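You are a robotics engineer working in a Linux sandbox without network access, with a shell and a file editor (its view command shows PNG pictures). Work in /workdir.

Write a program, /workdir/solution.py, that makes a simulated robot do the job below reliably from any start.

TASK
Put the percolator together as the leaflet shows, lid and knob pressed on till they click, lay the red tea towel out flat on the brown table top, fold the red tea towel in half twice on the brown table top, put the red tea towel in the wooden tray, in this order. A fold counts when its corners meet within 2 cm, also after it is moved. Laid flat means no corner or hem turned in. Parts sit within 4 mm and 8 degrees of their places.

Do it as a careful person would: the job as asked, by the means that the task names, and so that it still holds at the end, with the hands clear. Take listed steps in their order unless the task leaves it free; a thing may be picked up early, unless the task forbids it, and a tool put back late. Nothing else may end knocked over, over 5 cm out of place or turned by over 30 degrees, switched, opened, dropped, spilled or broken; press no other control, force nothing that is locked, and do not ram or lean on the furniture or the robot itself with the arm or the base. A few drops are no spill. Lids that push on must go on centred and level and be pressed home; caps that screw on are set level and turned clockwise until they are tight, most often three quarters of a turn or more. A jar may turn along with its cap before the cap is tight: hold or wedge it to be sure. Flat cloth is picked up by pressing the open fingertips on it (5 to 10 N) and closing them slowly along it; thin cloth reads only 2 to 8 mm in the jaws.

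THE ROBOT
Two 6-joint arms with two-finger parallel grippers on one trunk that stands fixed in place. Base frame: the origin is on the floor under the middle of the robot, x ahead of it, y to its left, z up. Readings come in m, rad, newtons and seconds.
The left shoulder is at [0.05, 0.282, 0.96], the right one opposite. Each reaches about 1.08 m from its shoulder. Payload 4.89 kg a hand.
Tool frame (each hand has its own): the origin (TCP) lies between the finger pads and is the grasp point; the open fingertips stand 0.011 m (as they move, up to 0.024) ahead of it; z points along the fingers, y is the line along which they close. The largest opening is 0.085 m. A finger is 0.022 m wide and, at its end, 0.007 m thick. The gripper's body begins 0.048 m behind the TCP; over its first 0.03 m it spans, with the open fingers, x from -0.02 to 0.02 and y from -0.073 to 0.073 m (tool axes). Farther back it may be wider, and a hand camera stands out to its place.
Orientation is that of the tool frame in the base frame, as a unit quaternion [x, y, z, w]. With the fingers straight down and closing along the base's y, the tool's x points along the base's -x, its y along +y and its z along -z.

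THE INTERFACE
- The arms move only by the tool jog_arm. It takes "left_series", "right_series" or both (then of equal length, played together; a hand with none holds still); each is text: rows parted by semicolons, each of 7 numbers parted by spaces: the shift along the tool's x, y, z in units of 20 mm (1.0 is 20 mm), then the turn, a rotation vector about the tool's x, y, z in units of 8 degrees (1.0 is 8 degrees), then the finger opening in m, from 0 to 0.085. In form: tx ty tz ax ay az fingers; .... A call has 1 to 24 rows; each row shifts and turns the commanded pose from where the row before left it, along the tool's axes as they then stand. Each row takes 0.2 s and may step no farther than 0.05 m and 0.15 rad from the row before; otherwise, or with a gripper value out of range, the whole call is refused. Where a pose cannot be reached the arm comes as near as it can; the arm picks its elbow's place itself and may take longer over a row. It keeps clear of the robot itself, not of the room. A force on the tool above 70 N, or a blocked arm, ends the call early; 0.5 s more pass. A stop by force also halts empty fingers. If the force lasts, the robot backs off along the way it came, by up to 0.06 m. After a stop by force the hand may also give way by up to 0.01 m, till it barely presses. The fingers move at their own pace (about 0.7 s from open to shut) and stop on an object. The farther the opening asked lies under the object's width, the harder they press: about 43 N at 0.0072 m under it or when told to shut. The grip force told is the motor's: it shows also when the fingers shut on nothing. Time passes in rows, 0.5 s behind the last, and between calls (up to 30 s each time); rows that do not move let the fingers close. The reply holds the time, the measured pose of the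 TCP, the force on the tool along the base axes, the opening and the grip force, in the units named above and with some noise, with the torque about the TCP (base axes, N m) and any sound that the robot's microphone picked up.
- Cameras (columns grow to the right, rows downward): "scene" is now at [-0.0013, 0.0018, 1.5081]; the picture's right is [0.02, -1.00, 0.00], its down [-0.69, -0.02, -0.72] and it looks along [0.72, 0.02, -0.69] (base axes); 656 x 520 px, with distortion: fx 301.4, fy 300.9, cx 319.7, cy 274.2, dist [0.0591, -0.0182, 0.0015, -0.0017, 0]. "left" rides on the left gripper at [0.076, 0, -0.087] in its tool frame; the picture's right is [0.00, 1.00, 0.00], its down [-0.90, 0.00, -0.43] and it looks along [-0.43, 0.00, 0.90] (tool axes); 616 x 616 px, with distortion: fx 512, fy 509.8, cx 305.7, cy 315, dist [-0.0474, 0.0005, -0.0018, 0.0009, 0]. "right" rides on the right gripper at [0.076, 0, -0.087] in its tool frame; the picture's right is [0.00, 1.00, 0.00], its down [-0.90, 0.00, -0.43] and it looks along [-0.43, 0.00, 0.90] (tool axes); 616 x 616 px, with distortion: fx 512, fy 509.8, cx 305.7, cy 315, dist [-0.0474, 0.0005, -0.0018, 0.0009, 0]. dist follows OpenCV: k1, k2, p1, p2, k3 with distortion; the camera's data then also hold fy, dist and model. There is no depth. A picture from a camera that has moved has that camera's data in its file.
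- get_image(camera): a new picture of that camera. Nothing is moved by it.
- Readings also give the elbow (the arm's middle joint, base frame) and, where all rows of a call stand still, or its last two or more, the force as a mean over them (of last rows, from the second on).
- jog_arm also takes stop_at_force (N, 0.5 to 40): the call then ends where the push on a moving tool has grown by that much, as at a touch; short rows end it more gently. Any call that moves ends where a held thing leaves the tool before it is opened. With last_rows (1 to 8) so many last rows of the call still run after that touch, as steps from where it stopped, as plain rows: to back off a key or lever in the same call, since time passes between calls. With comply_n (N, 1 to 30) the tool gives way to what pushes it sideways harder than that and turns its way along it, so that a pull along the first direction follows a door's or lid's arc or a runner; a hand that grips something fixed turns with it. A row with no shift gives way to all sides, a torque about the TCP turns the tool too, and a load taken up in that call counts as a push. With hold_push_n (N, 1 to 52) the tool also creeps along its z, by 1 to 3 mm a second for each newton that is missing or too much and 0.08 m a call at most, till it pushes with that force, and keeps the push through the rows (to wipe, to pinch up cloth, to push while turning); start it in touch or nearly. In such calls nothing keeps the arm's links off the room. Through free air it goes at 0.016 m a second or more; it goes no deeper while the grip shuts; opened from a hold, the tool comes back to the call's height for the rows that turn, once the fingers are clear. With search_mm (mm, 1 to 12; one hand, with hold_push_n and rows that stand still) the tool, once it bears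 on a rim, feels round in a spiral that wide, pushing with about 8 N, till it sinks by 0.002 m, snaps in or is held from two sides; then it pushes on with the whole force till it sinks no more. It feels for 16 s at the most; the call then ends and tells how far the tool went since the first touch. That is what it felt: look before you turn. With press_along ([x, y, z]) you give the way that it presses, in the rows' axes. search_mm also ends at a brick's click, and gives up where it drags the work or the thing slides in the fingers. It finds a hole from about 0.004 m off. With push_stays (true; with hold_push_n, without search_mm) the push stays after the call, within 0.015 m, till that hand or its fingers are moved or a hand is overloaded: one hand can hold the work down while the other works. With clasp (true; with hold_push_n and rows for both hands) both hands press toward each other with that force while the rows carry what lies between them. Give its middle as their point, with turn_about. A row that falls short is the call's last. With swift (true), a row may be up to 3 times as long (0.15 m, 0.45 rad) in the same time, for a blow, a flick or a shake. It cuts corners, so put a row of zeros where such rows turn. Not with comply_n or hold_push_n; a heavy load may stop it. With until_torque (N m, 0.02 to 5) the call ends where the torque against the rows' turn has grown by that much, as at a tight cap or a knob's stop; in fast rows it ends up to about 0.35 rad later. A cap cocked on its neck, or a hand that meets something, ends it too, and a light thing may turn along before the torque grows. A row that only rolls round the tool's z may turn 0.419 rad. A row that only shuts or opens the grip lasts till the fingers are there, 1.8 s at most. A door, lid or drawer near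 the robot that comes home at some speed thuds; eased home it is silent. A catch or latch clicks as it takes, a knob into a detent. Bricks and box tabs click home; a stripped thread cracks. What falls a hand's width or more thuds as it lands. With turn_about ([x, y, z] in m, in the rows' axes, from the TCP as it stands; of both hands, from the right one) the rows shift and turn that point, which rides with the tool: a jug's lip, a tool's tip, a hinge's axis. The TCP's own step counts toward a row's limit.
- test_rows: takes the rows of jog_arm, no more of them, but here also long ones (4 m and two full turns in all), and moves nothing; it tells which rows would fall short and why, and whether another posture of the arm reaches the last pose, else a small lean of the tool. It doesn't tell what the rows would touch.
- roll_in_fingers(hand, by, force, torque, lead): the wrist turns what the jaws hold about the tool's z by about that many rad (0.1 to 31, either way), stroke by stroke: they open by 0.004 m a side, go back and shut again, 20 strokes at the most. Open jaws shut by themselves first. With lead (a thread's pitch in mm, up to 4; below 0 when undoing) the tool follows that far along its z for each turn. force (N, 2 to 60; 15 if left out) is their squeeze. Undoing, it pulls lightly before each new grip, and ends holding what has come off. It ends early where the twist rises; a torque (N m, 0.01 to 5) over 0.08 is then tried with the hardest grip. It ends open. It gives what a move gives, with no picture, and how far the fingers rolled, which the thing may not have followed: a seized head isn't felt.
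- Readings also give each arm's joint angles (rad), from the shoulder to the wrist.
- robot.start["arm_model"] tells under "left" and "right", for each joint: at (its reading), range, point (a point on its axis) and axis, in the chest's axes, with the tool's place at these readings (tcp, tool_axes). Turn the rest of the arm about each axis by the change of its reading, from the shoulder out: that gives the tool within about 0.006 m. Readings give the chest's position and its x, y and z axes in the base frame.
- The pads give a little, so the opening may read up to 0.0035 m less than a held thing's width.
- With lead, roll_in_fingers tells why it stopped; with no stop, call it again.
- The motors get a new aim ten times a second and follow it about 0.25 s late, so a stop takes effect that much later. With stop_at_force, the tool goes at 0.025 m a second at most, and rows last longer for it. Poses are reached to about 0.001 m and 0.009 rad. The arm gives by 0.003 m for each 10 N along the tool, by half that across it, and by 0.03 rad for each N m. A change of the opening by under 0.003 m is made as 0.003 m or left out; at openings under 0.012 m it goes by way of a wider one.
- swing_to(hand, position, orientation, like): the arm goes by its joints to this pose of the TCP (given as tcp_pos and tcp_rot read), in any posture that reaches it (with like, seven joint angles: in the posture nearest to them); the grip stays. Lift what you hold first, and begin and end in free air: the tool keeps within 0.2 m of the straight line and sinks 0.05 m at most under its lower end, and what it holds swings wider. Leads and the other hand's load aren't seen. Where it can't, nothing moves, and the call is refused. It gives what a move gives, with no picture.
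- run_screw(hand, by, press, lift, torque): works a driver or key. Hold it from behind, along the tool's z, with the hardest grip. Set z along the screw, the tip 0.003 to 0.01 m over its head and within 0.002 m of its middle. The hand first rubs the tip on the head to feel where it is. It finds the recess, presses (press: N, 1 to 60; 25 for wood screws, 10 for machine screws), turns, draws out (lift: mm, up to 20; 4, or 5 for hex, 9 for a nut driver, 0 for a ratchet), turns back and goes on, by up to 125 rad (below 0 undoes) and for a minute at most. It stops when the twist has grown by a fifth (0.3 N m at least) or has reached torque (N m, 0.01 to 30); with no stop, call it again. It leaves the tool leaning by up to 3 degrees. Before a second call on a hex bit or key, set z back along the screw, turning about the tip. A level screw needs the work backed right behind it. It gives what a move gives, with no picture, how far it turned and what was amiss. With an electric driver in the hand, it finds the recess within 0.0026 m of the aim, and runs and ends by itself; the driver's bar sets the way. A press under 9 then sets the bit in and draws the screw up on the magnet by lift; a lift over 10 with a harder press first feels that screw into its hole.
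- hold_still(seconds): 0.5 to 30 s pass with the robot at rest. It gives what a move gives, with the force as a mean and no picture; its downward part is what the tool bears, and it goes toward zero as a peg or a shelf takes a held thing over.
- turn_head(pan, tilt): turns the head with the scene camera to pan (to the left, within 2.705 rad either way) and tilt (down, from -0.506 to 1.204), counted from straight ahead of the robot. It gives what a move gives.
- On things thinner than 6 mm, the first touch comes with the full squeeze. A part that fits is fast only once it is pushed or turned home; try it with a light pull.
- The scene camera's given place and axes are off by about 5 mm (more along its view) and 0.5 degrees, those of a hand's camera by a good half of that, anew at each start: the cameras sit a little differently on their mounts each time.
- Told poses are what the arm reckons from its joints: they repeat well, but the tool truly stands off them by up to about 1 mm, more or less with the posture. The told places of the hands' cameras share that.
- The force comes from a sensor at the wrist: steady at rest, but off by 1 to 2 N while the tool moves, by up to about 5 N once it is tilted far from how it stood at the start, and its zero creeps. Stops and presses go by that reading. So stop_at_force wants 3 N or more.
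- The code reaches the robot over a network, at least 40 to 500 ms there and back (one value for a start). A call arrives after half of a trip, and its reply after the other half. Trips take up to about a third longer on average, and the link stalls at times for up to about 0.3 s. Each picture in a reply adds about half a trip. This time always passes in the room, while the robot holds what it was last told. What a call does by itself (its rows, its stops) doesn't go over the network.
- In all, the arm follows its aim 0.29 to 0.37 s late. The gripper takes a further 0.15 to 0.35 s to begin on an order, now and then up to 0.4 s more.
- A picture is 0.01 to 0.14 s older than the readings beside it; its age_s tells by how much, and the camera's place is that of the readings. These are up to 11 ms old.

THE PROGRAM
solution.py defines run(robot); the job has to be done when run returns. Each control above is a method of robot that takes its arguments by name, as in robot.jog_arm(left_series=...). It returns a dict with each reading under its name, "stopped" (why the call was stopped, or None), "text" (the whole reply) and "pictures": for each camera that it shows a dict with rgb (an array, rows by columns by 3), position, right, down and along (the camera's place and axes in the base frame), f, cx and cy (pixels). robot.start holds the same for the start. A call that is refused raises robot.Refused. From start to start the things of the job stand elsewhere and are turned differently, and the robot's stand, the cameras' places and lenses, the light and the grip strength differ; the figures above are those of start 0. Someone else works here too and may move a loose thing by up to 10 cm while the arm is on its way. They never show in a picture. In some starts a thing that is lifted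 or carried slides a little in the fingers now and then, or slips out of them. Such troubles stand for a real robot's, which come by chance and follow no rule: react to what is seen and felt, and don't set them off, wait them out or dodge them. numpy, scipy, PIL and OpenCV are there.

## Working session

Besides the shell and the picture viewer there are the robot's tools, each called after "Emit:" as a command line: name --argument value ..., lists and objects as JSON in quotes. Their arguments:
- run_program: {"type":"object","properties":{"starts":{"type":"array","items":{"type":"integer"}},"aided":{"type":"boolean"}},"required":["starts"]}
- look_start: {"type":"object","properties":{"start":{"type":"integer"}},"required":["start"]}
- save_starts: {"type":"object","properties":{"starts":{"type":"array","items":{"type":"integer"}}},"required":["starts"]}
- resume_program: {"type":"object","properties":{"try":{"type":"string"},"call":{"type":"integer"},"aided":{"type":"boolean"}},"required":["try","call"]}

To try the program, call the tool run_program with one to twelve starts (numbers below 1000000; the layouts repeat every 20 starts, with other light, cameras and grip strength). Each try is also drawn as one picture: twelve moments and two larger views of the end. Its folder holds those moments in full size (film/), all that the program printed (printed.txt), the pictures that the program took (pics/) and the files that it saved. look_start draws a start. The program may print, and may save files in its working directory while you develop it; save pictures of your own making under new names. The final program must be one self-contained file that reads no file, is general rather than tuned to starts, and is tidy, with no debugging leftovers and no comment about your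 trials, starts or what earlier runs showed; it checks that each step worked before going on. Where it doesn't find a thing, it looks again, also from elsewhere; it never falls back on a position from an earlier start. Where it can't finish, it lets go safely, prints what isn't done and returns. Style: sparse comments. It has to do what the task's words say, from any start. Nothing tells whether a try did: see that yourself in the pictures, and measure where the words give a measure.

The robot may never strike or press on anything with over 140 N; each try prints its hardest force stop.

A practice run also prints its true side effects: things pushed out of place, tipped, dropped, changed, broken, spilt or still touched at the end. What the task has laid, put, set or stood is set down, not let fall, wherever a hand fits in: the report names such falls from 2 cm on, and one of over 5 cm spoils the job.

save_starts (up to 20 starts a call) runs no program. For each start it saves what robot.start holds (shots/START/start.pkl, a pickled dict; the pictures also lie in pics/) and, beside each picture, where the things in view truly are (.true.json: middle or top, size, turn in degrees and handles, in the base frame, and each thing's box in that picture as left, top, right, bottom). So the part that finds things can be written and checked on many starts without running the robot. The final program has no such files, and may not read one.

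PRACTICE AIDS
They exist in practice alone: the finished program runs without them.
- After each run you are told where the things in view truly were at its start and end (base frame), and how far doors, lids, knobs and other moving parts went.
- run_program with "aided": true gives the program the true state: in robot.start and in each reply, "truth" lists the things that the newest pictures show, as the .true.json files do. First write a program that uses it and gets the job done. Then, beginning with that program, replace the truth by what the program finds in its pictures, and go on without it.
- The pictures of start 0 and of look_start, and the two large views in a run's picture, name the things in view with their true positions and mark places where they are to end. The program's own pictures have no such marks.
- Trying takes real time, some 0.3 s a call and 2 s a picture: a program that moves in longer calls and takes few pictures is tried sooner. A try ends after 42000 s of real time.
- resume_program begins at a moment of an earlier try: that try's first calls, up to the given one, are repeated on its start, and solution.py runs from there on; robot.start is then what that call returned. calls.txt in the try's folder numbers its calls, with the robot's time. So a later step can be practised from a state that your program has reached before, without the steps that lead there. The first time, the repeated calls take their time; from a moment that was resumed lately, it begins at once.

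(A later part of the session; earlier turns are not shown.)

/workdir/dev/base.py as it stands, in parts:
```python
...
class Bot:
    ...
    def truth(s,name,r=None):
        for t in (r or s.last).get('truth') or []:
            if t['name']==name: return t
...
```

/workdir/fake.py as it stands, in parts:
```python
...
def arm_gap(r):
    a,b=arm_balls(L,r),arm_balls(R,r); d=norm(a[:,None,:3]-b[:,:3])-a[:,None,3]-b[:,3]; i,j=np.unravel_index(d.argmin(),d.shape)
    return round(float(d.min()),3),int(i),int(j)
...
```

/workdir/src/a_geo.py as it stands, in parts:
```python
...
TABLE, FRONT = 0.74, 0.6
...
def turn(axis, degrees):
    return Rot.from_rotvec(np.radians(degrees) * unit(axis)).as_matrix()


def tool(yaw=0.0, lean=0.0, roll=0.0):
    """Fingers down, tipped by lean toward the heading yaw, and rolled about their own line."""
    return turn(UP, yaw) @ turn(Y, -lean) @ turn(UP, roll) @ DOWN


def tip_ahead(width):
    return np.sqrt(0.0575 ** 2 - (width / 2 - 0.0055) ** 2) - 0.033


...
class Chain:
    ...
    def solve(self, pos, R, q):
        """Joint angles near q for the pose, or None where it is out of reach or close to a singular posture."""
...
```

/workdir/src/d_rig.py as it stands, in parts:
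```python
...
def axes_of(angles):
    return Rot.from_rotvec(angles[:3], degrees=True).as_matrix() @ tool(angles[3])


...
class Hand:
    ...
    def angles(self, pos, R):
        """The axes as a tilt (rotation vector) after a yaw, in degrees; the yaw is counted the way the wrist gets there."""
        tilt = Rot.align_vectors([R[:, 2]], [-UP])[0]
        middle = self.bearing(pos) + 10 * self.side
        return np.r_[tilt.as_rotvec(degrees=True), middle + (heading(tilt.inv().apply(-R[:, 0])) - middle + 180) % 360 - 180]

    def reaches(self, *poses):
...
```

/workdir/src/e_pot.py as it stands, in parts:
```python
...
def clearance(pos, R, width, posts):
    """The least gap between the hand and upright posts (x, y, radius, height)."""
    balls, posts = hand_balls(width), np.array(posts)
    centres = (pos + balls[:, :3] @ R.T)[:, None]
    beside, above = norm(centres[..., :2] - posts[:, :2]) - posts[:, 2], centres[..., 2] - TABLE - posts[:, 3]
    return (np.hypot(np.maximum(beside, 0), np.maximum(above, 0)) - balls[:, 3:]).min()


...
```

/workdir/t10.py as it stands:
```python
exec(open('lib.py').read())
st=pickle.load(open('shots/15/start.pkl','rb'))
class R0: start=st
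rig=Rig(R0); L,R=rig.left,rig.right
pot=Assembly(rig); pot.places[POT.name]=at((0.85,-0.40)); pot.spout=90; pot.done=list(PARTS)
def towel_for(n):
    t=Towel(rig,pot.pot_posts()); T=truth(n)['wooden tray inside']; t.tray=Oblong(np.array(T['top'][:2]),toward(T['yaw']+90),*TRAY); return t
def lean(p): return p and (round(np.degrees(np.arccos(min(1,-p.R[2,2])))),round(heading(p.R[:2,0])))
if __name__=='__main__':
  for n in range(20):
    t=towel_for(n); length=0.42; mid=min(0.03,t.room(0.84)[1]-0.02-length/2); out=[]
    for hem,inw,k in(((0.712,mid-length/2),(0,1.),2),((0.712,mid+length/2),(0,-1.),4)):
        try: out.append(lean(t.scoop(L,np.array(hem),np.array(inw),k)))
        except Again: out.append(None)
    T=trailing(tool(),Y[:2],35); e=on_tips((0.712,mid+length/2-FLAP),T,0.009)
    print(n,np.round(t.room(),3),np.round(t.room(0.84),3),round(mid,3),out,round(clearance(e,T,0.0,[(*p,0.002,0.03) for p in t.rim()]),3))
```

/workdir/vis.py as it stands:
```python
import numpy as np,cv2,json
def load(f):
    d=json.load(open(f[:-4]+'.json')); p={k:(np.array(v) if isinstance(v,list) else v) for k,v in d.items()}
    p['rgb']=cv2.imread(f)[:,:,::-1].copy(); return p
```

View /workdir/v/a.png

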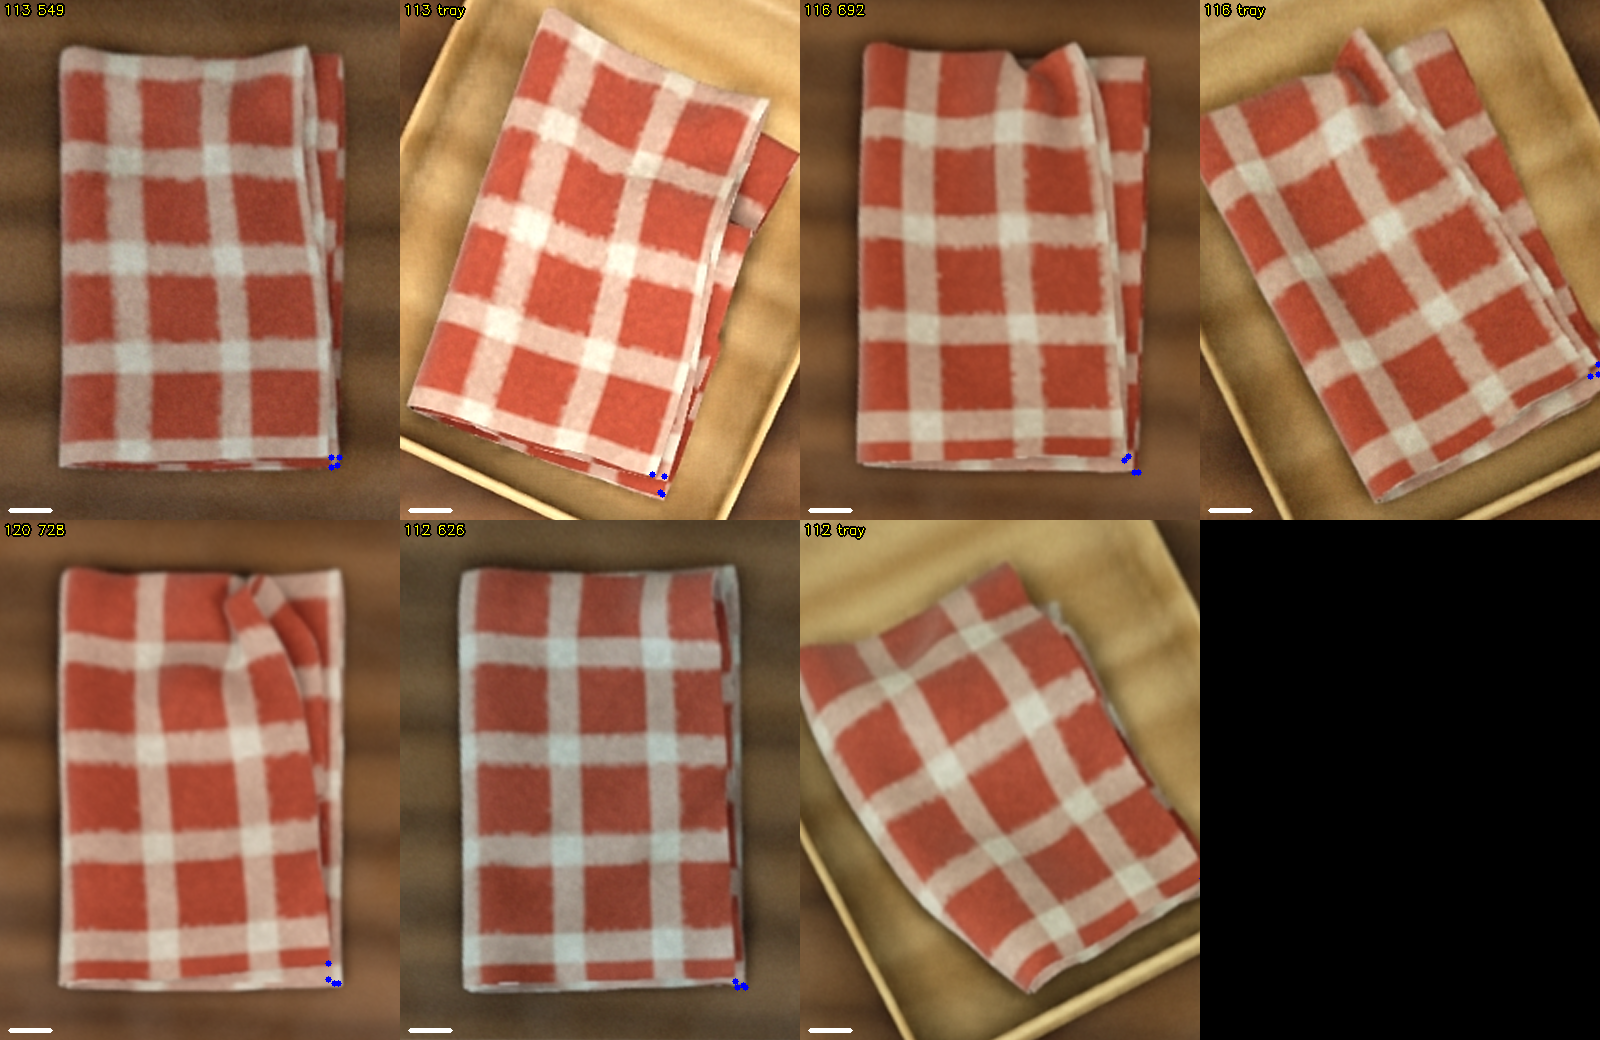

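```bash
cd /workdir
grep -h "edge?" runs/037_start11[236]/log.txt runs/037_start12[01]/log.txt | cut -c1-80; grep -v "pic \|moved" runs/032_start55/log.txt | cut -c1-170 | head -40; sed -n 168,206p runs/032_start55/calls.txt | cut -c1-60 | tr '\n' ';'; cat fake.py; grep -n "def clearance" -A16 src/*.py; cat lib.py
```

```text
512.3 edge? [ 0.6213 -0.0241] -0.5122013691381918
527.9 edge? [ 0.5666 -0.0249] -0.20817668793668356
609.5 edge? [ 0.5656 -0.0937] -0.16049321568886288
625.7 edge? [ 0.6305 -0.0959] 1.0383646428346514
625.7 edge? [ 0.6303 -0.0959] 1.0383646428346514
641.6 edge? [ 0.5651 -0.0959] -0.4338901093790671
424.5 edge? [ 0.619  -0.0279] -0.04134030404773154
442.0 edge? [ 0.566  -0.0283] -0.0861002697572957
531.2 edge? [ 0.5631 -0.0974] 0.07597860021860929
548.8 edge? [ 0.6291 -0.0967] -0.013654310474474974
548.8 edge? [ 0.6295 -0.0967] -0.013654310474474974
565.9 edge? [ 0.5671 -0.0968] -0.7573238971065782
571.0 edge? [ 0.6195 -0.0258] -0.009381246690697752
587.8 edge? [ 0.5722 -0.0261] -0.584766781362147
674.3 edge? [ 0.5669 -0.0947] -2.302158563416562
691.9 edge? [ 0.632  -0.0921] -1.3758289168371434
691.9 edge? [ 0.6324 -0.0921] -1.3758289168371434
708.9 edge? [ 0.5668 -0.0913] -0.9974263048452422
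599.0 edge? [ 0.6193 -0.0235] -0.6476708091112421
616.9 edge? [ 0.5649 -0.0241] -0.48828985910503697
709.6 edge? [ 0.5615 -0.0933] -0.6474204849648629
727.9 edge? [ 0.6311 -0.0925] -0.3370225015179307
727.9 edge? [ 0.6317 -0.0925] -0.3370225015179307
746.1 edge? [ 0.5651 -0.0916] -0.803349140599957
447.2 edge? [ 0.6185 -0.0278] -0.2077280210947286
461.9 edge? [ 0.5673 -0.0284] -0.10549793872798374
520.4 edge? [ 0.5627 -0.1029] 1.6101396922422269
535.6 edge? [ 0.6233 -0.0946] -2.5506653630657032
535.6 edge? [ 0.6244 -0.0947] -2.5506653630657032
550.6 edge? [ 0.5675 -0.0948] -1.0682935649915386
  0.0 == fold_across
309.9 sight True [0.7977 0.0027] [([0.923, 0.212], 93, np.float64(0.63)), ([0.656, 0.214], 83, np.float64(0.53)), ([0.663, -0.2], 100, np.float64(0.24)), ([0.94, -0.204],
316.7 over [(array([0.6801, 0.0003, 0.7705]), 44.0, array([ 0., -1., -0.])), (array([0.9002, 0.0041, 0.7707]), 44.4, array([1., 0., 0.]))] {'own_corners': [[0.931, -0.201
334.4 shut [(array([0.6841, 0.0013, 0.7683]), 2.0, array([0., 1., 8.])), (array([0.9038, 0.0055, 0.7666]), 2.0, array([2., 2., 8.]))] {'own_corners': [[0.939, -0.176, 0.7
336.4 lifted [(array([0.6832, 0.0012, 0.7724]), 2.0, array([-0., -1., -2.])), (array([0.9034, 0.0049, 0.7705]), 2.0, array([ 0.,  0., -0.]))] {'own_corners': [[0.939, -0.
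343.1 hung [(array([0.5633, 0.0891, 0.9904]), 2.0), (array([ 0.5644, -0.1307,  0.9913]), 2.0)] {'own_corners': [[0.541, -0.166, 0.781], [0.551, 0.102, 0.772], [0.569, 0.1
348.9 down [(array([0.8204, 0.0894, 0.7752]), 2.0, array([-0., -1.,  1.])), (array([ 0.8189, -0.1325,  0.7738]), 2.0, array([ 0., -0., -0.]))] {'own_corners': [[0.626, -0
351.5 opened [(array([0.8315, 0.0898, 0.7732]), 24.0, array([-1., -2.,  1.])), (array([ 0.8306, -0.1326,  0.7723]), 24.4, array([ 0., -0., -0.]))] {'own_corners': [[0.626
354.0 == tug
358.5 sight True [ 0.7271 -0.0261] [([0.834, -0.164], 87, np.float64(0.74)), ([0.627, -0.165], 94, np.float64(0.56)), ([0.834, 0.112], 85, np.float64(0.54)), ([0.626, 0.1
368.7 tugged [(array([ 0.6182, -0.0254,  0.7569]), 75.6, array([ 2., -0.,  4.]))] {'own_corners': [[0.576, -0.165, 0.739], [0.574, 0.108, 0.737], [0.579, 0.114, 0.728], [
371.0 == fold_lengthwise
374.1 sight True [ 0.6729 -0.0243] [([0.782, -0.161], 90, np.float64(0.8)), ([0.78, 0.113], 86, np.float64(0.57)), ([0.566, 0.12], 94, np.float64(-1.94)), ([0.603, -0.185
382.5 before [(array([ 0.5322, -0.0265,  0.7496]), 70.4, array([ 1., -2., -2.]))] {'own_corners': [[0.577, -0.164, 0.736], [0.574, 0.108, 0.735], [0.582, 0.114, 0.724], [
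385.4 round [(array([ 0.5715, -0.0267,  0.7501]), 70.4, array([ 1., -3., -2.]))] {'own_corners': [[0.577, -0.164, 0.736], [0.574, 0.108, 0.735], [0.582, 0.114, 0.724], [0
389.0 gripped [(array([ 0.5717, -0.0266,  0.7501]), 2.4, array([ 1., -2., -2.]))] {'own_corners': [[0.575, -0.162, 0.739], [0.573, 0.105, 0.736], [0.577, 0.112, 0.728], [
395.8 over [(array([ 0.7633, -0.0221,  0.7694]), 44.4, array([0., 0., 0.]))] {'own_corners': [[0.575, -0.162, 0.739], [0.573, 0.105, 0.736], [0.577, 0.112, 0.728], [0.579
406.1 shut [(array([ 0.764 , -0.0216,  0.7661]), 2.0, array([-1., -0.,  8.]))] {'own_corners': [[0.593, -0.163, 0.751], [0.583, 0.106, 0.744], [0.585, 0.112, 0.734], [0.5
407.8 lifted [(array([ 0.7634, -0.0221,  0.7719]), 2.0, array([ 0.,  0., -0.]))] {'own_corners': [[0.592, -0.164, 0.75], [0.583, 0.106, 0.744], [0.585, 0.112, 0.734], [0.
412.8 hung [(array([0.6169, 0.1248, 0.9166]), 2.4, array([ 1., -2., -3.])), (array([0.8081, 0.1192, 0.9272]), 2.0, array([0., 0., 0.]))] {'own_corners': [[0.62, 0.084, 0.
418.1 down [(array([ 0.6159, -0.143 ,  0.7642]), 2.4, array([ 0., -2., -1.]))] {'own_corners': [[0.615, -0.029, 0.741], [0.607, -0.054, 0.751], [0.612, -0.029, 0.748], [0
420.4 opened [(array([ 0.6158, -0.143 ,  0.7639]), 14.0, array([ 0., -2., -2.]))] {'own_corners': [[0.615, -0.028, 0.741], [0.607, -0.054, 0.753], [0.613, -0.028, 0.748],
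422.8 down [(array([ 0.8072, -0.1459,  0.7731]), 2.0, array([-0.,  1.,  2.]))] {'own_corners': [[0.615, -0.028, 0.741], [0.607, -0.053, 0.752], [0.613, -0.028, 0.748], [0
425.0 opened [(array([ 0.8078, -0.1565,  0.7688]), 24.4, array([0., 2., 3.]))] {'own_corners': [[0.615, -0.028, 0.741], [0.607, -0.053, 0.752], [0.613, -0.028, 0.749], [0
427.3 == tug
431.2 sight True [ 0.7204 -0.0882] [([0.62, -0.164], 91, np.float64(0.54)), ([0.826, -0.147], 110, np.float64(-0.17)), ([0.617, -0.027], 104, np.float64(-0.73)), ([0.825,
441.3 tugged [(array([ 0.6195, -0.0985,  0.7595]), 75.6, array([2., 1., 4.]))] {'own_corners': [[0.579, -0.03, 0.732], [0.567, -0.053, 0.75], [0.574, -0.029, 0.745], [0.5
443.6 == stow
446.4 sight True [ 0.6709 -0.0955] [([0.781, -0.162], 109, np.float64(-0.16)), ([0.565, -0.011], 121, np.float64(-0.88)), ([0.565, -0.168], 92, np.float64(-1.02)), ([0.59
455.0 before [(array([ 0.5317, -0.0883,  0.7495]), 70.4, array([ 1., -2., -2.]))] {'own_corners': [[0.579, -0.03, 0.73], [0.566, -0.054, 0.745], [0.574, -0.029, 0.742], [
457.9 round [(array([ 0.5724, -0.0886,  0.7496]), 70.4, array([ 1., -2., -3.]))] {'own_corners': [[0.579, -0.03, 0.73], [0.566, -0.054, 0.745], [0.574, -0.029, 0.742], [0
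461.8 gripped [(array([ 0.5737, -0.0886,  0.7508]), 4.0, array([ 1., -2., -0.]))] {'own_corners': [[0.577, -0.03, 0.736], [0.568, -0.054, 0.759], [0.577, -0.03, 0.758], [
466.3 raised [(array([ 0.7034, -0.0886,  1.0038]), 4.0)] {'own_corners': [[0.679, -0.045, 0.985], [0.706, -0.054, 1.013], [0.71, -0.03, 1.006], [0.688, -0.039, 0.984]], '
473.2 hung [(array([0.918 , 0.4396, 1.0187]), 4.0)] {'own_corners': [[0.891, 0.481, 1.0], [0.919, 0.474, 1.027], [0.921, 0.498, 1.02], [0.9, 0.488, 0.999]], 'lies_open': 
478.9 down [(array([0.7166, 0.4251, 0.7827]), 4.4, array([ 1., -0.,  2.]))] {'own_corners': [[0.698, 0.479, 0.77], [0.718, 0.46, 0.79], [0.72, 0.484, 0.783], [0.703, 0.48
481.6 opened [(array([0.7166, 0.4253, 0.781 ]), 24.8, array([ 0., -0., -0.]))] {'own_corners': [[0.69, 0.478, 0.761], [0.703, 0.46, 0.784], [0.698, 0.482, 0.771], [0.697,
487.9 end [(array([0.7024, 0.4312, 1.1006]), 85.2, array([-1.,  0.,  0.]))] {'own_corners': [[0.687, 0.48, 0.745], [0.687, 0.461, 0.756], [0.692, 0.484, 0.749], [0.694, 0
168 303.3 s jog_arm;169 307.1 s jog_arm;170 308.3 s hold_still;171 309.9 s jog_arm;172 310.1 s get_image;173 310.4 s get_image;174 313.9 s jog_arm;175 314.0 s get_image;176 314.3 s get_image;177 316.7 s jog_arm;178 316.8 s get_image;179 317.1 s get_image;180 334.4 s jog_arm;181 334.6 s get_image;182 334.8 s get_image;183 336.4 s jog_arm;184 336.5 s get_image;185 336.8 s get_image;186 342.0 s jog_arm;187 343.1 s hold_still;188 343.3 s get_image;189 348.9 s jog_arm;190 349.1 s get_image;191 349.4 s get_image;192 351.5 s jog_arm;193 351.6 s get_image;194 351.9 s get_image;195 354.0 s jog_arm;196 358.5 s jog_arm;197 358.6 s get_image;198 358.9 s get_image;199 362.2 s jog_arm;200 362.3 s get_image;201 364.7 s jog_arm;202 368.7 s jog_arm;203 368.9 s get_image;204 371.0 s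 jog_arm;205 374.1 s jog_arm;206 374.2 s get_image;# kinematic stand-in for the robot: catches code errors, over-long rows and poses out of reach
exec(open('t10.py').read().split("if __name__")[0])
def arm_balls(h,r):
    p,M,pts,ax=h.chain.forward(np.array(r[h.name+'_joint angles'])[h.chain.used])
    p=np.array(r[h.name+'_tcp_pos']); b=hand_balls(min(OPEN,float(r[h.name+'_width']))); b[:,:3]=p+b[:,:3]@M.T
    k=np.vstack([np.linspace(pts[i],pts[i+1],8) for i in (2,3,4)]+[np.linspace(pts[5],p-0.16*M[:,2],4)])
    return np.vstack([b,np.c_[k,np.full(len(k),0.05)]])
def arm_gap(r):
    a,b=arm_balls(L,r),arm_balls(R,r); d=norm(a[:,None,:3]-b[:,:3])-a[:,None,3]-b[:,3]; i,j=np.unravel_index(d.argmin(),d.shape)
    return round(float(d.min()),3),int(i),int(j)
class Fake:
    class Refused(Exception): pass
    def __init__(s): s.start=dict(st); s.r=dict(st); s.t=0; s.bad=[]; s.grab=0.007; s.low=(9,); s.gap=(9,)
    def jog_arm(s,**kw):
        text=''
        for h in(L,R):
            if h.name+'_series' not in kw: continue
            rows=kw[h.name+'_series']
            if not rows: continue
            p=np.array(s.r[h.name+'_tcp_pos'],float); M=Rot.from_quat(s.r[h.name+'_tcp_rot']).as_matrix(); q=np.array(s.r[h.name+'_joint angles'],float)
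            rows=[np.array(r.split(),float) for r in rows.split(';')]; assert len(rows)<=24
            for r in rows:
                assert norm(r[:3])*0.02<=0.05 and np.radians(norm(r[3:6])*8)<=0.15 and 0<=r[6]<=0.085,r
                p=p+M@r[:3]*0.02; M=M@Rot.from_rotvec(r[3:6]*8,degrees=True).as_matrix()
                k=h.chain.solve(p,M,q[h.chain.used])
                if k is None: s.bad.append((h.name,p.round(3).tolist(),round(np.degrees(np.arccos(min(1,-M[2,2]))))))
                else: q[h.chain.used]=k
                s.low=min(s.low,(round(float(clearance(p,M,r[6],s.posts)),3),h.name,p.round(3).tolist(),round(heading(M[:2,0]))))
            s.r.update({h.name+'_tcp_pos':p,h.name+'_tcp_rot':Rot.from_matrix(M).as_quat(),h.name+'_joint angles':q,h.name+'_width':r[6] or s.grab})
        s.t+=0.2*len(rows)+0.5
        s.gap=min(s.gap,arm_gap(s.r)+(round(s.t),))
        if kw.get('stop_at_force')==4 and 'left_series' in kw and 'right_series' in kw and norm(s.r['left_tcp_pos']-s.r['right_tcp_pos'])>s.taut: return dict(s.r,text='',stopped='force')
        return dict(s.r,text=text,stopped=None)
    def hold_still(s,seconds): return dict(s.r,text='',stopped=None)
    def get_image(s,camera): return {'pictures':st['pictures']}
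def SHOT(*a): pass
SCENE=SHOT
def TRUTH(*a): pass
MEET=SPANS=TRUTH
has_moved=lambda *a:False
see_tray=lambda *a:None
see_tail=lambda *a:(np.array([0.73,0.1]),toward(88))
def rect(c,l,w,yaw=90):
    m=np.zeros(PLAN_SIZE,np.uint8); k=corners_of(Oblong(np.array(c),toward(yaw),l,w)); cv2.fillPoly(m,[((k-PLAN_AT)*1000)[:,::-1].round().astype(np.int32)],1)
    tips=[Tip(k[i],[unit(k[i-1]-k[i]),unit(k[(i+1)%4]-k[i])],90,0.5) for i in range(4)]
    return Sight(m>0,np.ones(PLAN_SIZE,bool),True,np.array(c),tips,[])
def trial(n,name,fn,taut=0.36):
    if os.environ.get('ONLY') and name not in os.environ['ONLY'].split(): return
    f=Fake(); f.taut=taut; rig.robot=f; rig.reply=f.r; L.asked=R.asked=OPEN; t=towel_for(n); f.posts=t.posts+[(*p,0.002,0.03) for p in t.rim()]
    try: r=fn(t)
    except (Again,Trouble) as e: r=repr(e)
    print(n,name,r,'t=%.0f'%f.t,f.low,'gap',f.gap,len(f.bad),f.bad[:1],f.bad[-1:])
if __name__=='__main__':
  for n in map(int,sys.argv[1:]):
    t=towel_for(n); m=min(0.03,t.room(0.84)[1]-0.23); m2=min(0,t.room()[1]-0.2)
    def sized(l,w,fn):
        def f(t): t.length,t.width=l,w; return fn(t)
        return f
    trial(n,'fold1',sized(0.42,0.278,lambda t:t.fold_across(rect((0.785,m2),0.415,0.275))))
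    trial(n,'fold1r',sized(0.42,0.278,lambda t:t.fold_across(rect((0.797,0.005),0.415,0.275))))
    y=min(-0.03,t.room(0.9)[1]-0.17)
    def edge(t):
        ss=[rect((0.735,y),0.275,0.2075,87),rect((0.67,y),0.275,0.2075,90)]; t.survey=lambda:ss.pop(0); t.depth=0.2075; return bool(t.tug(ss.pop(0),0.567))
    trial(n,'tug',edge)
    trial(n,'fold2',sized(0.42,0.278,lambda t:t.fold_lengthwise(rect((0.67,y),0.275,0.2075,88))))
    trial(n,'stow',sized(0.42,0.278,lambda t:t.stow(rect((0.67,-0.08),0.21,0.137,0))))
    if len(sys.argv)>3: continue
    trial(n,'near',lambda t:t.take_hem(rect((0.775,m2),0.415,0.245)))
    def far(t): t.doubted=[np.array([0.65,m2+y]) for y in(-0.2,0.2)]; return t.take_hem(rect((0.775,m2),0.415,0.245))
    trial(n,'far',far,0.4)
    for y in (0.1,-0.1):
        def first(t):
            s=rect((0.78,y),0.2,0.1,100); t.take_first(s); h=t.holders[0]; t.overlook(t.centre); return h.name,t.take_second(rect((0.76,-0.1*h.side-0.03),0.2,0.1,70))
        trial(n,'first',first,0.4)
    trial(n,'drag',lambda t:t.drag(rect((0.88,0.12),0.2,0.15)))
src/e_pot.py:23:def clearance(pos, R, width, posts):
src/e_pot.py-24-    """The least gap between the hand and upright posts (x, y, radius, height)."""
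src/e_pot.py-25-    balls, posts = hand_balls(width), np.array(posts)
src/e_pot.py-26-    centres = (pos + balls[:, :3] @ R.T)[:, None]
src/e_pot.py-27-    beside, above = norm(centres[..., :2] - posts[:, :2]) - posts[:, 2], centres[..., 2] - TABLE - posts[:, 3]
src/e_pot.py-28-    return (np.hypot(np.maximum(beside, 0), np.maximum(above, 0)) - balls[:, 3:]).min()
src/e_pot.py-29-
src/e_pot.py-30-
src/e_pot.py-31-def spout_heading(view, foot):
src/e_pot.py-32-    red, yellow, light = chroma(view.rgb)
src/e_pot.py-33-    dark = ((light < np.median(light) - 0.3) & (np.abs(red) < 0.2) & (np.abs(yellow) < 0.2)).astype(np.float32)
src/e_pot.py-34-    body = View.__new__(View)
src/e_pot.py-35-    body.__dict__.update(view.__dict__, mask=view.mask.copy())
src/e_pot.py-36-    body.hide(np.array([foot + [*(r * toward(a)), h] for a in range(0, 360, 15) for r, h in ((0.05, 0), (0.043, 0.125))]), 2)
src/e_pot.py-37-    angles = np.arange(0, 360, 2)
src/e_pot.py-38-    score = 0
src/e_pot.py-39-    for image, outline in ((painted(view, "blue"), [(0.062, 0.078), (0.068, 0.088), (0.074, 0.1), (0.078, 0.11)]),
import glob,pickle,time,sys,os,json
for f in sorted(glob.glob('/workdir/src/[a-y]_*.py')): exec(compile(open(f).read(),f,'exec'))
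def log(*a): pass
from vis import load; from mont import mont; from truthlib import truth
np.set_printoptions(precision=4, suppress=True, linewidth=170)
def dots(im,uv,s,col=(0,0,255),r=1):
    for p in uv.reshape(-1,2): cv2.circle(im,tuple(((p+.5)*s-.5).round().astype(int)),r,col,-1)
```

```bash
cd /workdir && cp -r src src_old11 && cat > t26.py <<'E'
exec(open('fake.py').read().split("if __name__=='__main__':\n  for n")[0])
def chain(h,poses):
    q=np.array(st[h.name+'_joint angles'])[h.chain.used]; out=[]
    p0,R0=np.array(st[h.name+'_tcp_pos']),Rot.from_quat(st[h.name+'_tcp_rot']).as_matrix()
    a0,a1=h.angles(p0,R0),h.angles(*poses[0])
    for s in np.linspace(0,1,20):
        k=h.chain.solve(p0+(poses[0][0]-p0)*s,axes_of(a0+(a1-a0)*s),q); q=q if k is None else k
    for p,M in poses:
        k=h.chain.solve(p,M,q); out.append(k)
        if k is not None: q=k
    return out
for yc in(-0.03,-0.07):
 for yaw in (0,15,30,45):
  for cam in (1,-1):
    res=[];qs={}
    for h in (L,R):
        R0=tool(-h.side*yaw,76,-90*h.side*cam); poses=[]
        for a in range(0,181,10):
            s=a/180; M=turn(Y,150*s)@R0; tip=np.array([0.7065-0.113*np.cos(np.radians(a)),yc+h.side*0.08,TABLE+0.005+0.08*np.sin(np.radians(a))+0.015*s])
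            poses.append((tip-M[:,2]*tip_ahead(0),M))
        o=chain(h,poses); ok=''.join('.' if k is not None else 'x' for k in o)
        end=[a for a in range(80,170,5) if h.reaches((tip-(turn(Y,a)@R0)[:,2]*tip_ahead(0),turn(Y,a)@R0))]
        res.append((ok,max(end,default=0))); qs[h]=(o,poses)
    gaps=[]
    for i in range(0,19,3):
        r={}
        if any(qs[h][0][i] is None for h in qs): continue
        for h in qs:
            q=np.zeros(7); q[h.chain.used]=qs[h][0][i]; r.update({h.name+'_joint angles':q,h.name+'_tcp_pos':qs[h][1][i][0],h.name+'_width':0.085 if i==0 else 0.002})
        gaps.append(arm_gap(r)[0])
    print(yc,yaw,'cam out' if cam==1 else 'cam in ',res,gaps, (tool(-yaw,76,-90*cam))[:,0].round(1))
E
python3 t26.py; sed -n 1,22p src/e_pot.py
```

```text
-0.03 0 cam out [('.............xxxxxx', 90), ('.............xxxxxx', 95)] [0.06, 0.06, 0.06, 0.06, 0.06] [-0.  1. -0.]
-0.03 0 cam in  [('.............xxxxxx', 90), ('.............xxxxxx', 95)] [-0.044, -0.044, -0.044, -0.044, -0.044] [-0. -1. -0.]
-0.03 15 cam out [('.............xxxxxx', 95), ('..............xxxxx', 100)] [0.137, 0.137, 0.137, 0.137, 0.137] [ 0.3  1.  -0. ]
-0.03 15 cam in  [('.............xxxxxx', 95), ('..............xxxxx', 100)] [0.02, 0.02, 0.02, 0.02, 0.02] [-0.3 -1.  -0. ]
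-0.03 30 cam out [('..............xxxxx', 100), ('..............xxxxx', 105)] [0.145, 0.142, 0.142, 0.142, 0.142] [ 0.5  0.9 -0. ]
-0.03 30 cam in  [('..............xxxxx', 100), ('..............xxxxx', 105)] [0.09, 0.09, 0.09, 0.09, 0.09] [-0.5 -0.9 -0. ]
-0.03 45 cam out [('..............xxxxx', 105), ('...............xxxx', 110)] [0.15, 0.146, 0.146, 0.146, 0.146] [ 0.7  0.7 -0. ]
-0.03 45 cam in  [('..............xxxxx', 105), ('...............xxxx', 110)] [0.15, 0.146, 0.146, 0.146, 0.146] [-0.7 -0.7 -0. ]
-0.07 0 cam out [('............xxxxxxx', 85), ('.............xxxxxx', 95)] [0.06, 0.06, 0.06, 0.06] [-0.  1. -0.]
-0.07 0 cam in  [('............xxxxxxx', 85), ('.............xxxxxx', 95)] [-0.044, -0.044, -0.044, -0.044] [-0. -1. -0.]
-0.07 15 cam out [('.............xxxxxx', 90), ('x.............xxxxx', 100)] [0.137, 0.137, 0.137, 0.137] [ 0.3  1.  -0. ]
-0.07 15 cam in  [('.............xxxxxx', 90), ('x.............xxxxx', 100)] [0.02, 0.02, 0.02, 0.02] [-0.3 -1.  -0. ]
-0.07 30 cam out [('..............xxxxx', 100), ('x.............xxxxx', 105)] [0.142, 0.142, 0.142, 0.142] [ 0.5  0.9 -0. ]
-0.07 30 cam in  [('..............xxxxx', 100), ('x.............xxxxx', 105)] [0.09, 0.09, 0.09, 0.09] [-0.5 -0.9 -0. ]
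-0.07 45 cam out [('..............xxxxx', 105), ('...............xxxx', 110)] [0.15, 0.146, 0.146, 0.146, 0.146] [ 0.7  0.7 -0. ]
-0.07 45 cam in  [('..............xxxxx', 105), ('...............xxxx', 110)] [0.15, 0.146, 0.146, 0.146, 0.146] [-0.7 -0.7 -0. ]


# Putting the percolator together

# grip: the width held; opening: the jaws before and after; tips: the fingertips' height over the part's foot;
# entry, seat: the height of its foot over the table where it meets its place and where it is home
Job = namedtuple("Job", "shape grip opening tips entry seat clicks")
JOBS = [Job(STEM, 0.008, 0.03, 0.092, 0.012, 0.004, False), Job(BASKET, 0.014, 0.026, 0.0292, 0.120, 0.065, False),
        Job(DISC, 0.016, 0.034, 0.005, 0.120, 0.103, False), Job(LID, 0.018, 0.038, 0.0195, 0.125, 0.1186, True),
        Job(KNOB, 0.03, 0.048, 0.010, 0.1476, 0.137, True)]
LID_SEAT = JOBS[3].seat


def hand_balls(width):
    """The hand as balls (x, y, z, radius) in the tool frame."""
    y, tip = width / 2, tip_ahead(width)
    half = [(x, y + 0.004, z, 0.006) for x in (-0.006, 0.006) for z in (tip - 0.006, tip - 0.018)]
    half += [(0, y + 0.006, tip - 0.035, 0.014), (0, y + 0.018, tip - 0.052, 0.018), (0, 0.053, -0.065, 0.02), (0, 0.02, -0.068, 0.022)]
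    middle = [(0, 0, -0.11, 0.045), (0, 0, -0.16, 0.045), (0.045, 0, -0.1, 0.02), (0.08, 0.012, -0.095, 0.022), (0.08, -0.012, -0.095, 0.022)]
    return np.array(half + [(x, -y, z, r) for x, y, z, r in half] + middle)
```

```bash
cd /workdir && cat > t27.py <<'E'
exec(open('t26.py').read().split("for yc in")[0])
for yaw in (15,25,35):
  for xf in (0.63,0.66,0.68):
    res=[]
    for h in (L,R):
        R0=tool(-h.side*yaw,76,-90*h.side); poses=[]
        for a in range(0,181,15):
            s=a/180; M=turn(Y,120*np.sin(np.radians(a/2)))@R0; tip=np.array([xf-0.115*np.cos(np.radians(a)),-0.02+h.side*0.08,TABLE+0.005+0.08*np.sin(np.radians(a))+0.013*s])
            poses.append((tip-M[:,2]*tip_ahead(0),M))
        o=chain(h,poses); ok=''.join('.' if k is not None else 'x' for k in o)
        end=[a for a in range(80,170,5) if h.reaches((tip-(turn(Y,a)@R0)[:,2]*tip_ahead(0),turn(Y,a)@R0))]
        res.append((ok,max(end,default=0),None if o[0] is None else o[0].round(1)))
    print(yaw,xf,res,round(clearance(*poses[-1],0.02,[(0.8,0,5,0)]),3))
print([(np.round(truth(n)['wooden tray inside']['top'],2).tolist(),round((truth(n)['wooden tray inside']['yaw']+90+90)%180-90)) for n in range(20)])
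E
python3 t27.py
```

```text
15 0.63 [('x..........xx', 110, None), ('x..........xx', 115, None)] 0.005
15 0.66 [('..........xxx', 105, array([ 0.5,  1.2,  2.1,  4.7,  1.8, -1.5])), ('x.........xxx', 110, None)] 0.005
15 0.68 [('.........xxxx', 100, array([ 0.5,  1.2,  2.1,  4.6,  1.8, -1.5])), ('x.........xxx', 105, None)] 0.005
25 0.63 [('x...........x', 115, None), ('x............', 120, None)] 0.004
25 0.66 [('x.........xxx', 110, None), ('x..........xx', 110, None)] 0.004
25 0.68 [('..........xxx', 105, array([ 0.4,  1.2,  2.1,  4.7,  1.5, -1.6])), ('x.........xxx', 105, None)] 0.004
35 0.63 [('x............', 120, None), ('x............', 125, None)] 0.003
35 0.66 [('x..........xx', 115, None), ('x...........x', 115, None)] 0.003
35 0.68 [('..........xxx', 110, array([ 0.2,  1.3,  2.1,  4.7,  1.2, -1.7])), ('x..........xx', 110, None)] 0.003
[([0.84, 0.46, 0.74], 1), ([0.93, 0.48, 0.74], 3), ([0.84, 0.45, 0.74], -28), ([0.89, 0.36, 0.74], -2), ([0.91, 0.4, 0.74], -21), ([0.86, 0.42, 0.74], 31), ([0.94, 0.49, 0.74], -25), ([0.85, 0.43, 0.74], -30), ([0.94, 0.47, 0.74], 18), ([0.87, 0.33, 0.74], 1), ([0.94, 0.41, 0.74], -29), ([0.82, 0.49, 0.74], 20), ([0.94, 0.43, 0.74], 27), ([0.82, 0.46, 0.74], -25), ([0.84, 0.38, 0.74], -8), ([0.8, 0.43, 0.74], 4), ([0.89, 0.36, 0.74], 26), ([0.82, 0.4, 0.74], -1), ([0.84, 0.46, 0.74], -13), ([0.9, 0.53, 0.74], 21)]
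```

```bash
cd /workdir && cat > t28.py <<'E'
exec(open('t26.py').read().split("for yc in")[0])
print(L.chain.range.round(2).tolist(),R.chain.range.round(2).tolist())
for yaw in (0,25,35):
  for x in (0.59,0.56,0.54,0.52,0.5):
    res=[]
    for h in (L,R):
      for lean in (76,70,62):
        M=tool(-h.side*yaw,lean,-90*h.side); tip=np.array([x,-0.02+h.side*0.08,TABLE+0.005])
        o=chain(h,[(tip-M[:,2]*tip_ahead(0),M)])[0]; res.append(None if o is None else o[2:4].round(2).tolist())
    print(yaw,x,res)
E
python3 t28.py; grep -A1 "round\|before" runs/037_start113/log.txt | cut -c1-120 | head; grep '!!' runs/037_start113/log.txt | tail -12
```

```text
[[-2.97, 2.97], [-1.66, 1.95], [0.03, 2.86], [-1.15, 4.76], [-2.97, 2.97], [-3.05, 3.05]] [[-2.97, 2.97], [-1.66, 1.95], [0.03, 2.86], [-1.15, 4.76], [-2.97, 2.97], [-3.05, 3.05]]
0 0.59 [[1.92, 4.41], [1.98, 4.27], [2.04, 4.08], [1.99, 4.51], [2.05, 4.37], [2.12, 4.17]]
0 0.56 [[1.96, 4.45], [2.03, 4.31], [2.09, 4.11], [2.04, 4.55], [2.11, 4.42], [2.17, 4.22]]
0 0.54 [[1.99, 4.47], [2.06, 4.33], [2.13, 4.13], [2.07, 4.58], [2.14, 4.45], [2.21, 4.25]]
0 0.52 [[2.02, 4.49], [2.09, 4.35], [2.16, 4.15], [2.1, 4.61], [2.17, 4.47], [2.24, 4.28]]
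0 0.5 [[2.05, 4.51], [2.12, 4.37], [2.19, 4.17], [2.13, 4.64], [2.2, 4.5], [2.27, 4.3]]
25 0.59 [[2.06, 4.63], [2.12, 4.49], [2.16, 4.29], [2.12, 4.7], [2.18, 4.56], [2.23, 4.36]]
25 0.56 [[2.12, 4.69], [2.17, 4.56], [2.22, 4.36], None, [2.24, 4.64], [2.29, 4.43]]
25 0.54 [None, [2.21, 4.61], [2.26, 4.4], None, [2.27, 4.69], [2.33, 4.49]]
25 0.52 [None, [2.24, 4.65], [2.29, 4.45], None, None, [2.36, 4.54]]
25 0.5 [None, [2.27, 4.69], [2.33, 4.49], None, None, [2.4, 4.59]]
35 0.59 [[2.08, 4.63], [2.13, 4.49], [2.18, 4.28], [2.14, 4.68], [2.19, 4.54], [2.24, 4.33]]
35 0.56 [[2.14, 4.7], [2.19, 4.57], [2.25, 4.36], None, [2.25, 4.63], [2.31, 4.41]]
35 0.54 [None, [2.23, 4.62], [2.29, 4.41], None, [2.29, 4.68], [2.35, 4.47]]
35 0.52 [None, [2.27, 4.67], [2.32, 4.46], None, None, [2.39, 4.53]]
35 0.5 [None, None, [2.36, 4.52], None, None, [2.42, 4.59]]
454.5 round [(array([0.5934, 0.0946, 0.7438]), 85.3, array([ 0.,  2., -2.]))] {'own_corners': [[0.578, 0.113, 0.723], [0
459.1   pic 240 left
--
582.3 round [(array([ 0.5933, -0.1436,  0.7438]), 85.3, array([ 0.,  2., -2.]))] {'own_corners': [[0.578, -0.165, 0.728]
586.8   pic 307 left
 35.3   !! 17 ["stopped in row 2 (right hand): the force on the tool changed by as much as was asked; the commanded pose now lies on the row's line, as far along as the tool go"]
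 60.6   !! 31 ["stopped in row 14 (right hand): the force on the tool changed by as much as was asked; the commanded pose now lies on the row's line, as far along as the tool g"]
 82.7   !! 44 ["stopped in row 5 (right hand): the force on the tool changed by as much as was asked; the commanded pose now lies on the row's line, as far along as the tool go"]
102.1   !! 56 ["stopped in row 6 (right hand): the force on the tool changed by as much as was asked; the commanded pose now lies on the row's line, as far along as the tool go"]
104.0   !! 57 ['heard: snap']
129.7   !! 72 ["stopped in row 6 (right hand): the force on the tool changed by as much as was asked; the commanded pose now lies on the row's line, as far along as the tool go"]
133.7   !! 74 ['heard: snap']
305.6   !! 157 ["stopped in row 17 (right hand): the force on the tool changed by as much as was asked; the commanded pose now lies on the row's line, as far along as the tool g"]
359.3   !! 188 ["stopped in row 17 (right hand): the force on the tool changed by as much as was asked; the commanded pose now lies on the row's line, as far along as the tool g"]
482.8   !! 250 ['stopped in row 3 (right hand): the held thing left the tool; the commanded pose is now the measured one']
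```

```bash
cd /workdir && for r in runs/037_start1*; do echo -n "${r: -3}: "; grep -E "^ *[0-9.]+ (lifted|down|turned|gripped|hung)" $r/log.txt | python3 -c "
import sys,re
o=[]
for l in sys.stdin:
    l=l.split('{')[0]
    w=re.findall(r'\]\), ([-0-9.]+)',l); o.append(l.split()[1][0]+'/'.join(w))
print(' '.join(o))"; done
```

```text
112: d d d d d l2.4 h2.4 l2.4 h2.4/2.4 d2.4 d2.4 h3.5 d3.5 l2.0 h2.0 l2.0 h2.0/2.0 d2.0 l2.4 h2.0/2.4 d2.0/2.4 l2.4/2.4 h2.4/2.4 d2.4/2.4 l2.0/2.4 h2.0/2.4 d2.0/2.4 g2.4 l0.0 l2.0 t2.4/2.0 t2.4/2.0 d2.0 d2.4 g4.0 h4.0 d4.0 h2.9 d2.9 l2.0 h2.0 l4.0
113: d d d d d l2.4 h2.4 l1.6 h2.4/1.6 d1.6 l2.7 h2.4/2.7 d2.4/2.7 l2.7/2.7 h2.7/2.7 d2.7/2.7 l2.4/2.7 h2.0/2.7 d2.0/2.7 g2.4 l0.0 l1.6 t2.4/1.6 t2.4/1.6 d1.6 d2.4 g4.0 h4.0 d4.0
114: d d d d d h3.9 d3.9 l3.9 h3.9 l6.7 h6.7/3.9 d3.9 l2.8 h6.4/2.8 d2.8 l2.8 h5.3/2.8 d2.8 l2.0 h4.8/2.0 d2.0 l3.1 h4.8/3.1 d2.8 l2.5 h4.5/2.0 d2.0 l2.8 h3.9/2.8 d2.8 l3.6 h3.6/3.1 d3.1 l4.5 h3.6/4.5 d3.1 l2.8 h2.8/4.5 d2.8 l2.5 h2.5/4.5 d2.5 l2.5 h2.5/4.5 d2.5/4.5
115: d d d d d h3.4 d3.4 l2.7 h2.7 l4.2 h2.7/4.2 d2.7 l2.3 h2.3/3.4 d2.3 l2.3 h2.3/3.4 d3.4 l1.9 h2.3/1.9 d1.9 l2.7 h2.3/2.3 d2.3 l1.9 h2.3/1.9 d2.3 l2.3 h2.3/1.9 d2.3/1.9 l2.3/2.3 h2.3/2.3 d2.3/2.3 l2.7/2.3 h2.7/2.3 d2.7/2.3 l3.4/4.6 h3.4/4.6 d3.4 l1.5 h1.5/4.6 d4.2 l2.3 h1.5/2.3 d1.5/2.3 l2.7/1.5 h2.7/1.5
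116: d d d d d l4.9 h4.3 l2.7 h2.7/4.1 d4.1 l2.4 h2.7/2.4 d2.7 l2.4 h2.4/2.4 d2.4 l2.7 h2.7/2.4 d2.7/2.4 l2.4/2.7 h2.4/2.7 d2.4/2.7 l2.7/2.7 h2.4/2.7 d2.4/2.7 g2.4 l0.0 l2.4 t2.4/2.4 t2.4/2.4 d2.4 d2.4 g4.3 h4.1 d4.3
117: d d d d d l2.7 h2.7 l2.4 h2.4/2.7 d2.4 l2.4 h2.4/2.7 d2.4/2.7 l2.7/4.0 h2.7/4.0 d2.7/4.0 l2.7/2.4 h2.7/2.4 d2.7/2.4 l2.7/2.4 h2.7/2.4 d2.7/2.4 l2.4/2.7 h2.4/2.7 d2.4/3.2 l2.4/2.4 h2.4/2.4 d2.4/2.4 l2.4/2.4 h2.4/2.4 d2.4/2.4 l2.4/2.7 h2.4/2.7 d2.4/2.7 l2.4/2.4 h2.4/2.4 d2.4/2.4 l2.0/2.0 h2.0/2.0 d2.0/2.0
118: d d d d d l2.7 h2.7 l2.7 h2.3/2.7 d2.7 l2.7 h2.3/2.7 d2.7 l2.3 h2.3/2.3 d2.3 l2.3 h2.3/2.3 d2.3 l2.3 h2.3/1.6 d1.6 l3.9 h2.3/3.9 d3.5 d2.3 l2.7 h2.7 l3.1 h2.7/3.1 d2.7 d3.1 l2.3 h2.3 l2.3 h2.3/2.3 d2.3 l2.7 h2.7/2.3 d2.7 l2.7 h2.7/2.3 d2.3
119: d d d d d d l2.7 h2.7 l3.9 h2.7/3.9 d2.7 l3.1 h3.1/3.9 d3.5 l2.3 h3.1/2.3 d3.1/2.3 l2.3/2.3 h2.3/2.3 d2.3/2.3 l2.7/2.3 h2.7/2.3 d3.1/2.3 l2.0/2.3 h2.0/2.3 d2.0/2.3 l2.0/2.7 h2.0/2.7 d2.0/2.7 l2.7/2.7 h2.7/2.7 d2.7/2.7 l2.3/2.7 h2.3/2.7 d2.3/2.7 l2.3/2.7 h2.3/2.7 d2.3/2.7
120: d d d d d d h5.7 d5.7 h2.4 d2.1 l3.3 h3.3 l2.4 h3.3/2.4 d2.4 l2.4 h2.7/2.4 d2.7 l2.4 h2.4/2.4 d2.4/2.4 l2.4/2.4 h2.4/2.4 d2.4/2.4 l2.4/2.4 h2.4/2.4 d2.4/2.4 g2.4 l0.0 l2.1 t2.4/2.1 t2.4/2.1 d2.1 d2.4 g4.5 h3.9 d4.5
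121: d d d d d h6.3 d6.3 l3.0 h3.0 l3.0 h3.0/3.0 d3.0/3.0 l2.2/3.0 h2.2/3.0 d2.2/3.0 l3.0/2.2 h3.0/2.2 d3.0/2.2 l3.0/2.2 h2.2/2.2 d2.2/2.2 l2.2/2.2 h1.9/2.2 d1.9/1.9 g2.2 l0.7 t2.2/0.7 t2.2/0.7 d0.7 d2.2 g4.8 h4.8 h4.8 d4.8
122: d d
123: d d d d d l2.4 h2.4 l1.5 h2.4/1.5 d1.5 l2.7 h2.4/2.7 d2.4/2.7 l6.3/2.4 h6.3/2.4 d6.0/2.4 l4.8/2.4 h4.8/2.4 d2.1/2.4 l2.7/2.7 h2.7/2.7 d2.7/2.7 l2.7/2.7 h2.7/2.7 d2.7/2.7 l2.7/2.7 h2.7/2.7 d2.7/2.7 l2.4/2.7 h2.4/2.7 d2.4/2.7 l2.7/2.7 h2.7/2.7 d2.7/2.7 l2.7/2.4 h2.7/2.4 d2.7/2.4 l2.4/2.4 h2.4/2.4 d2.4/2.4
```

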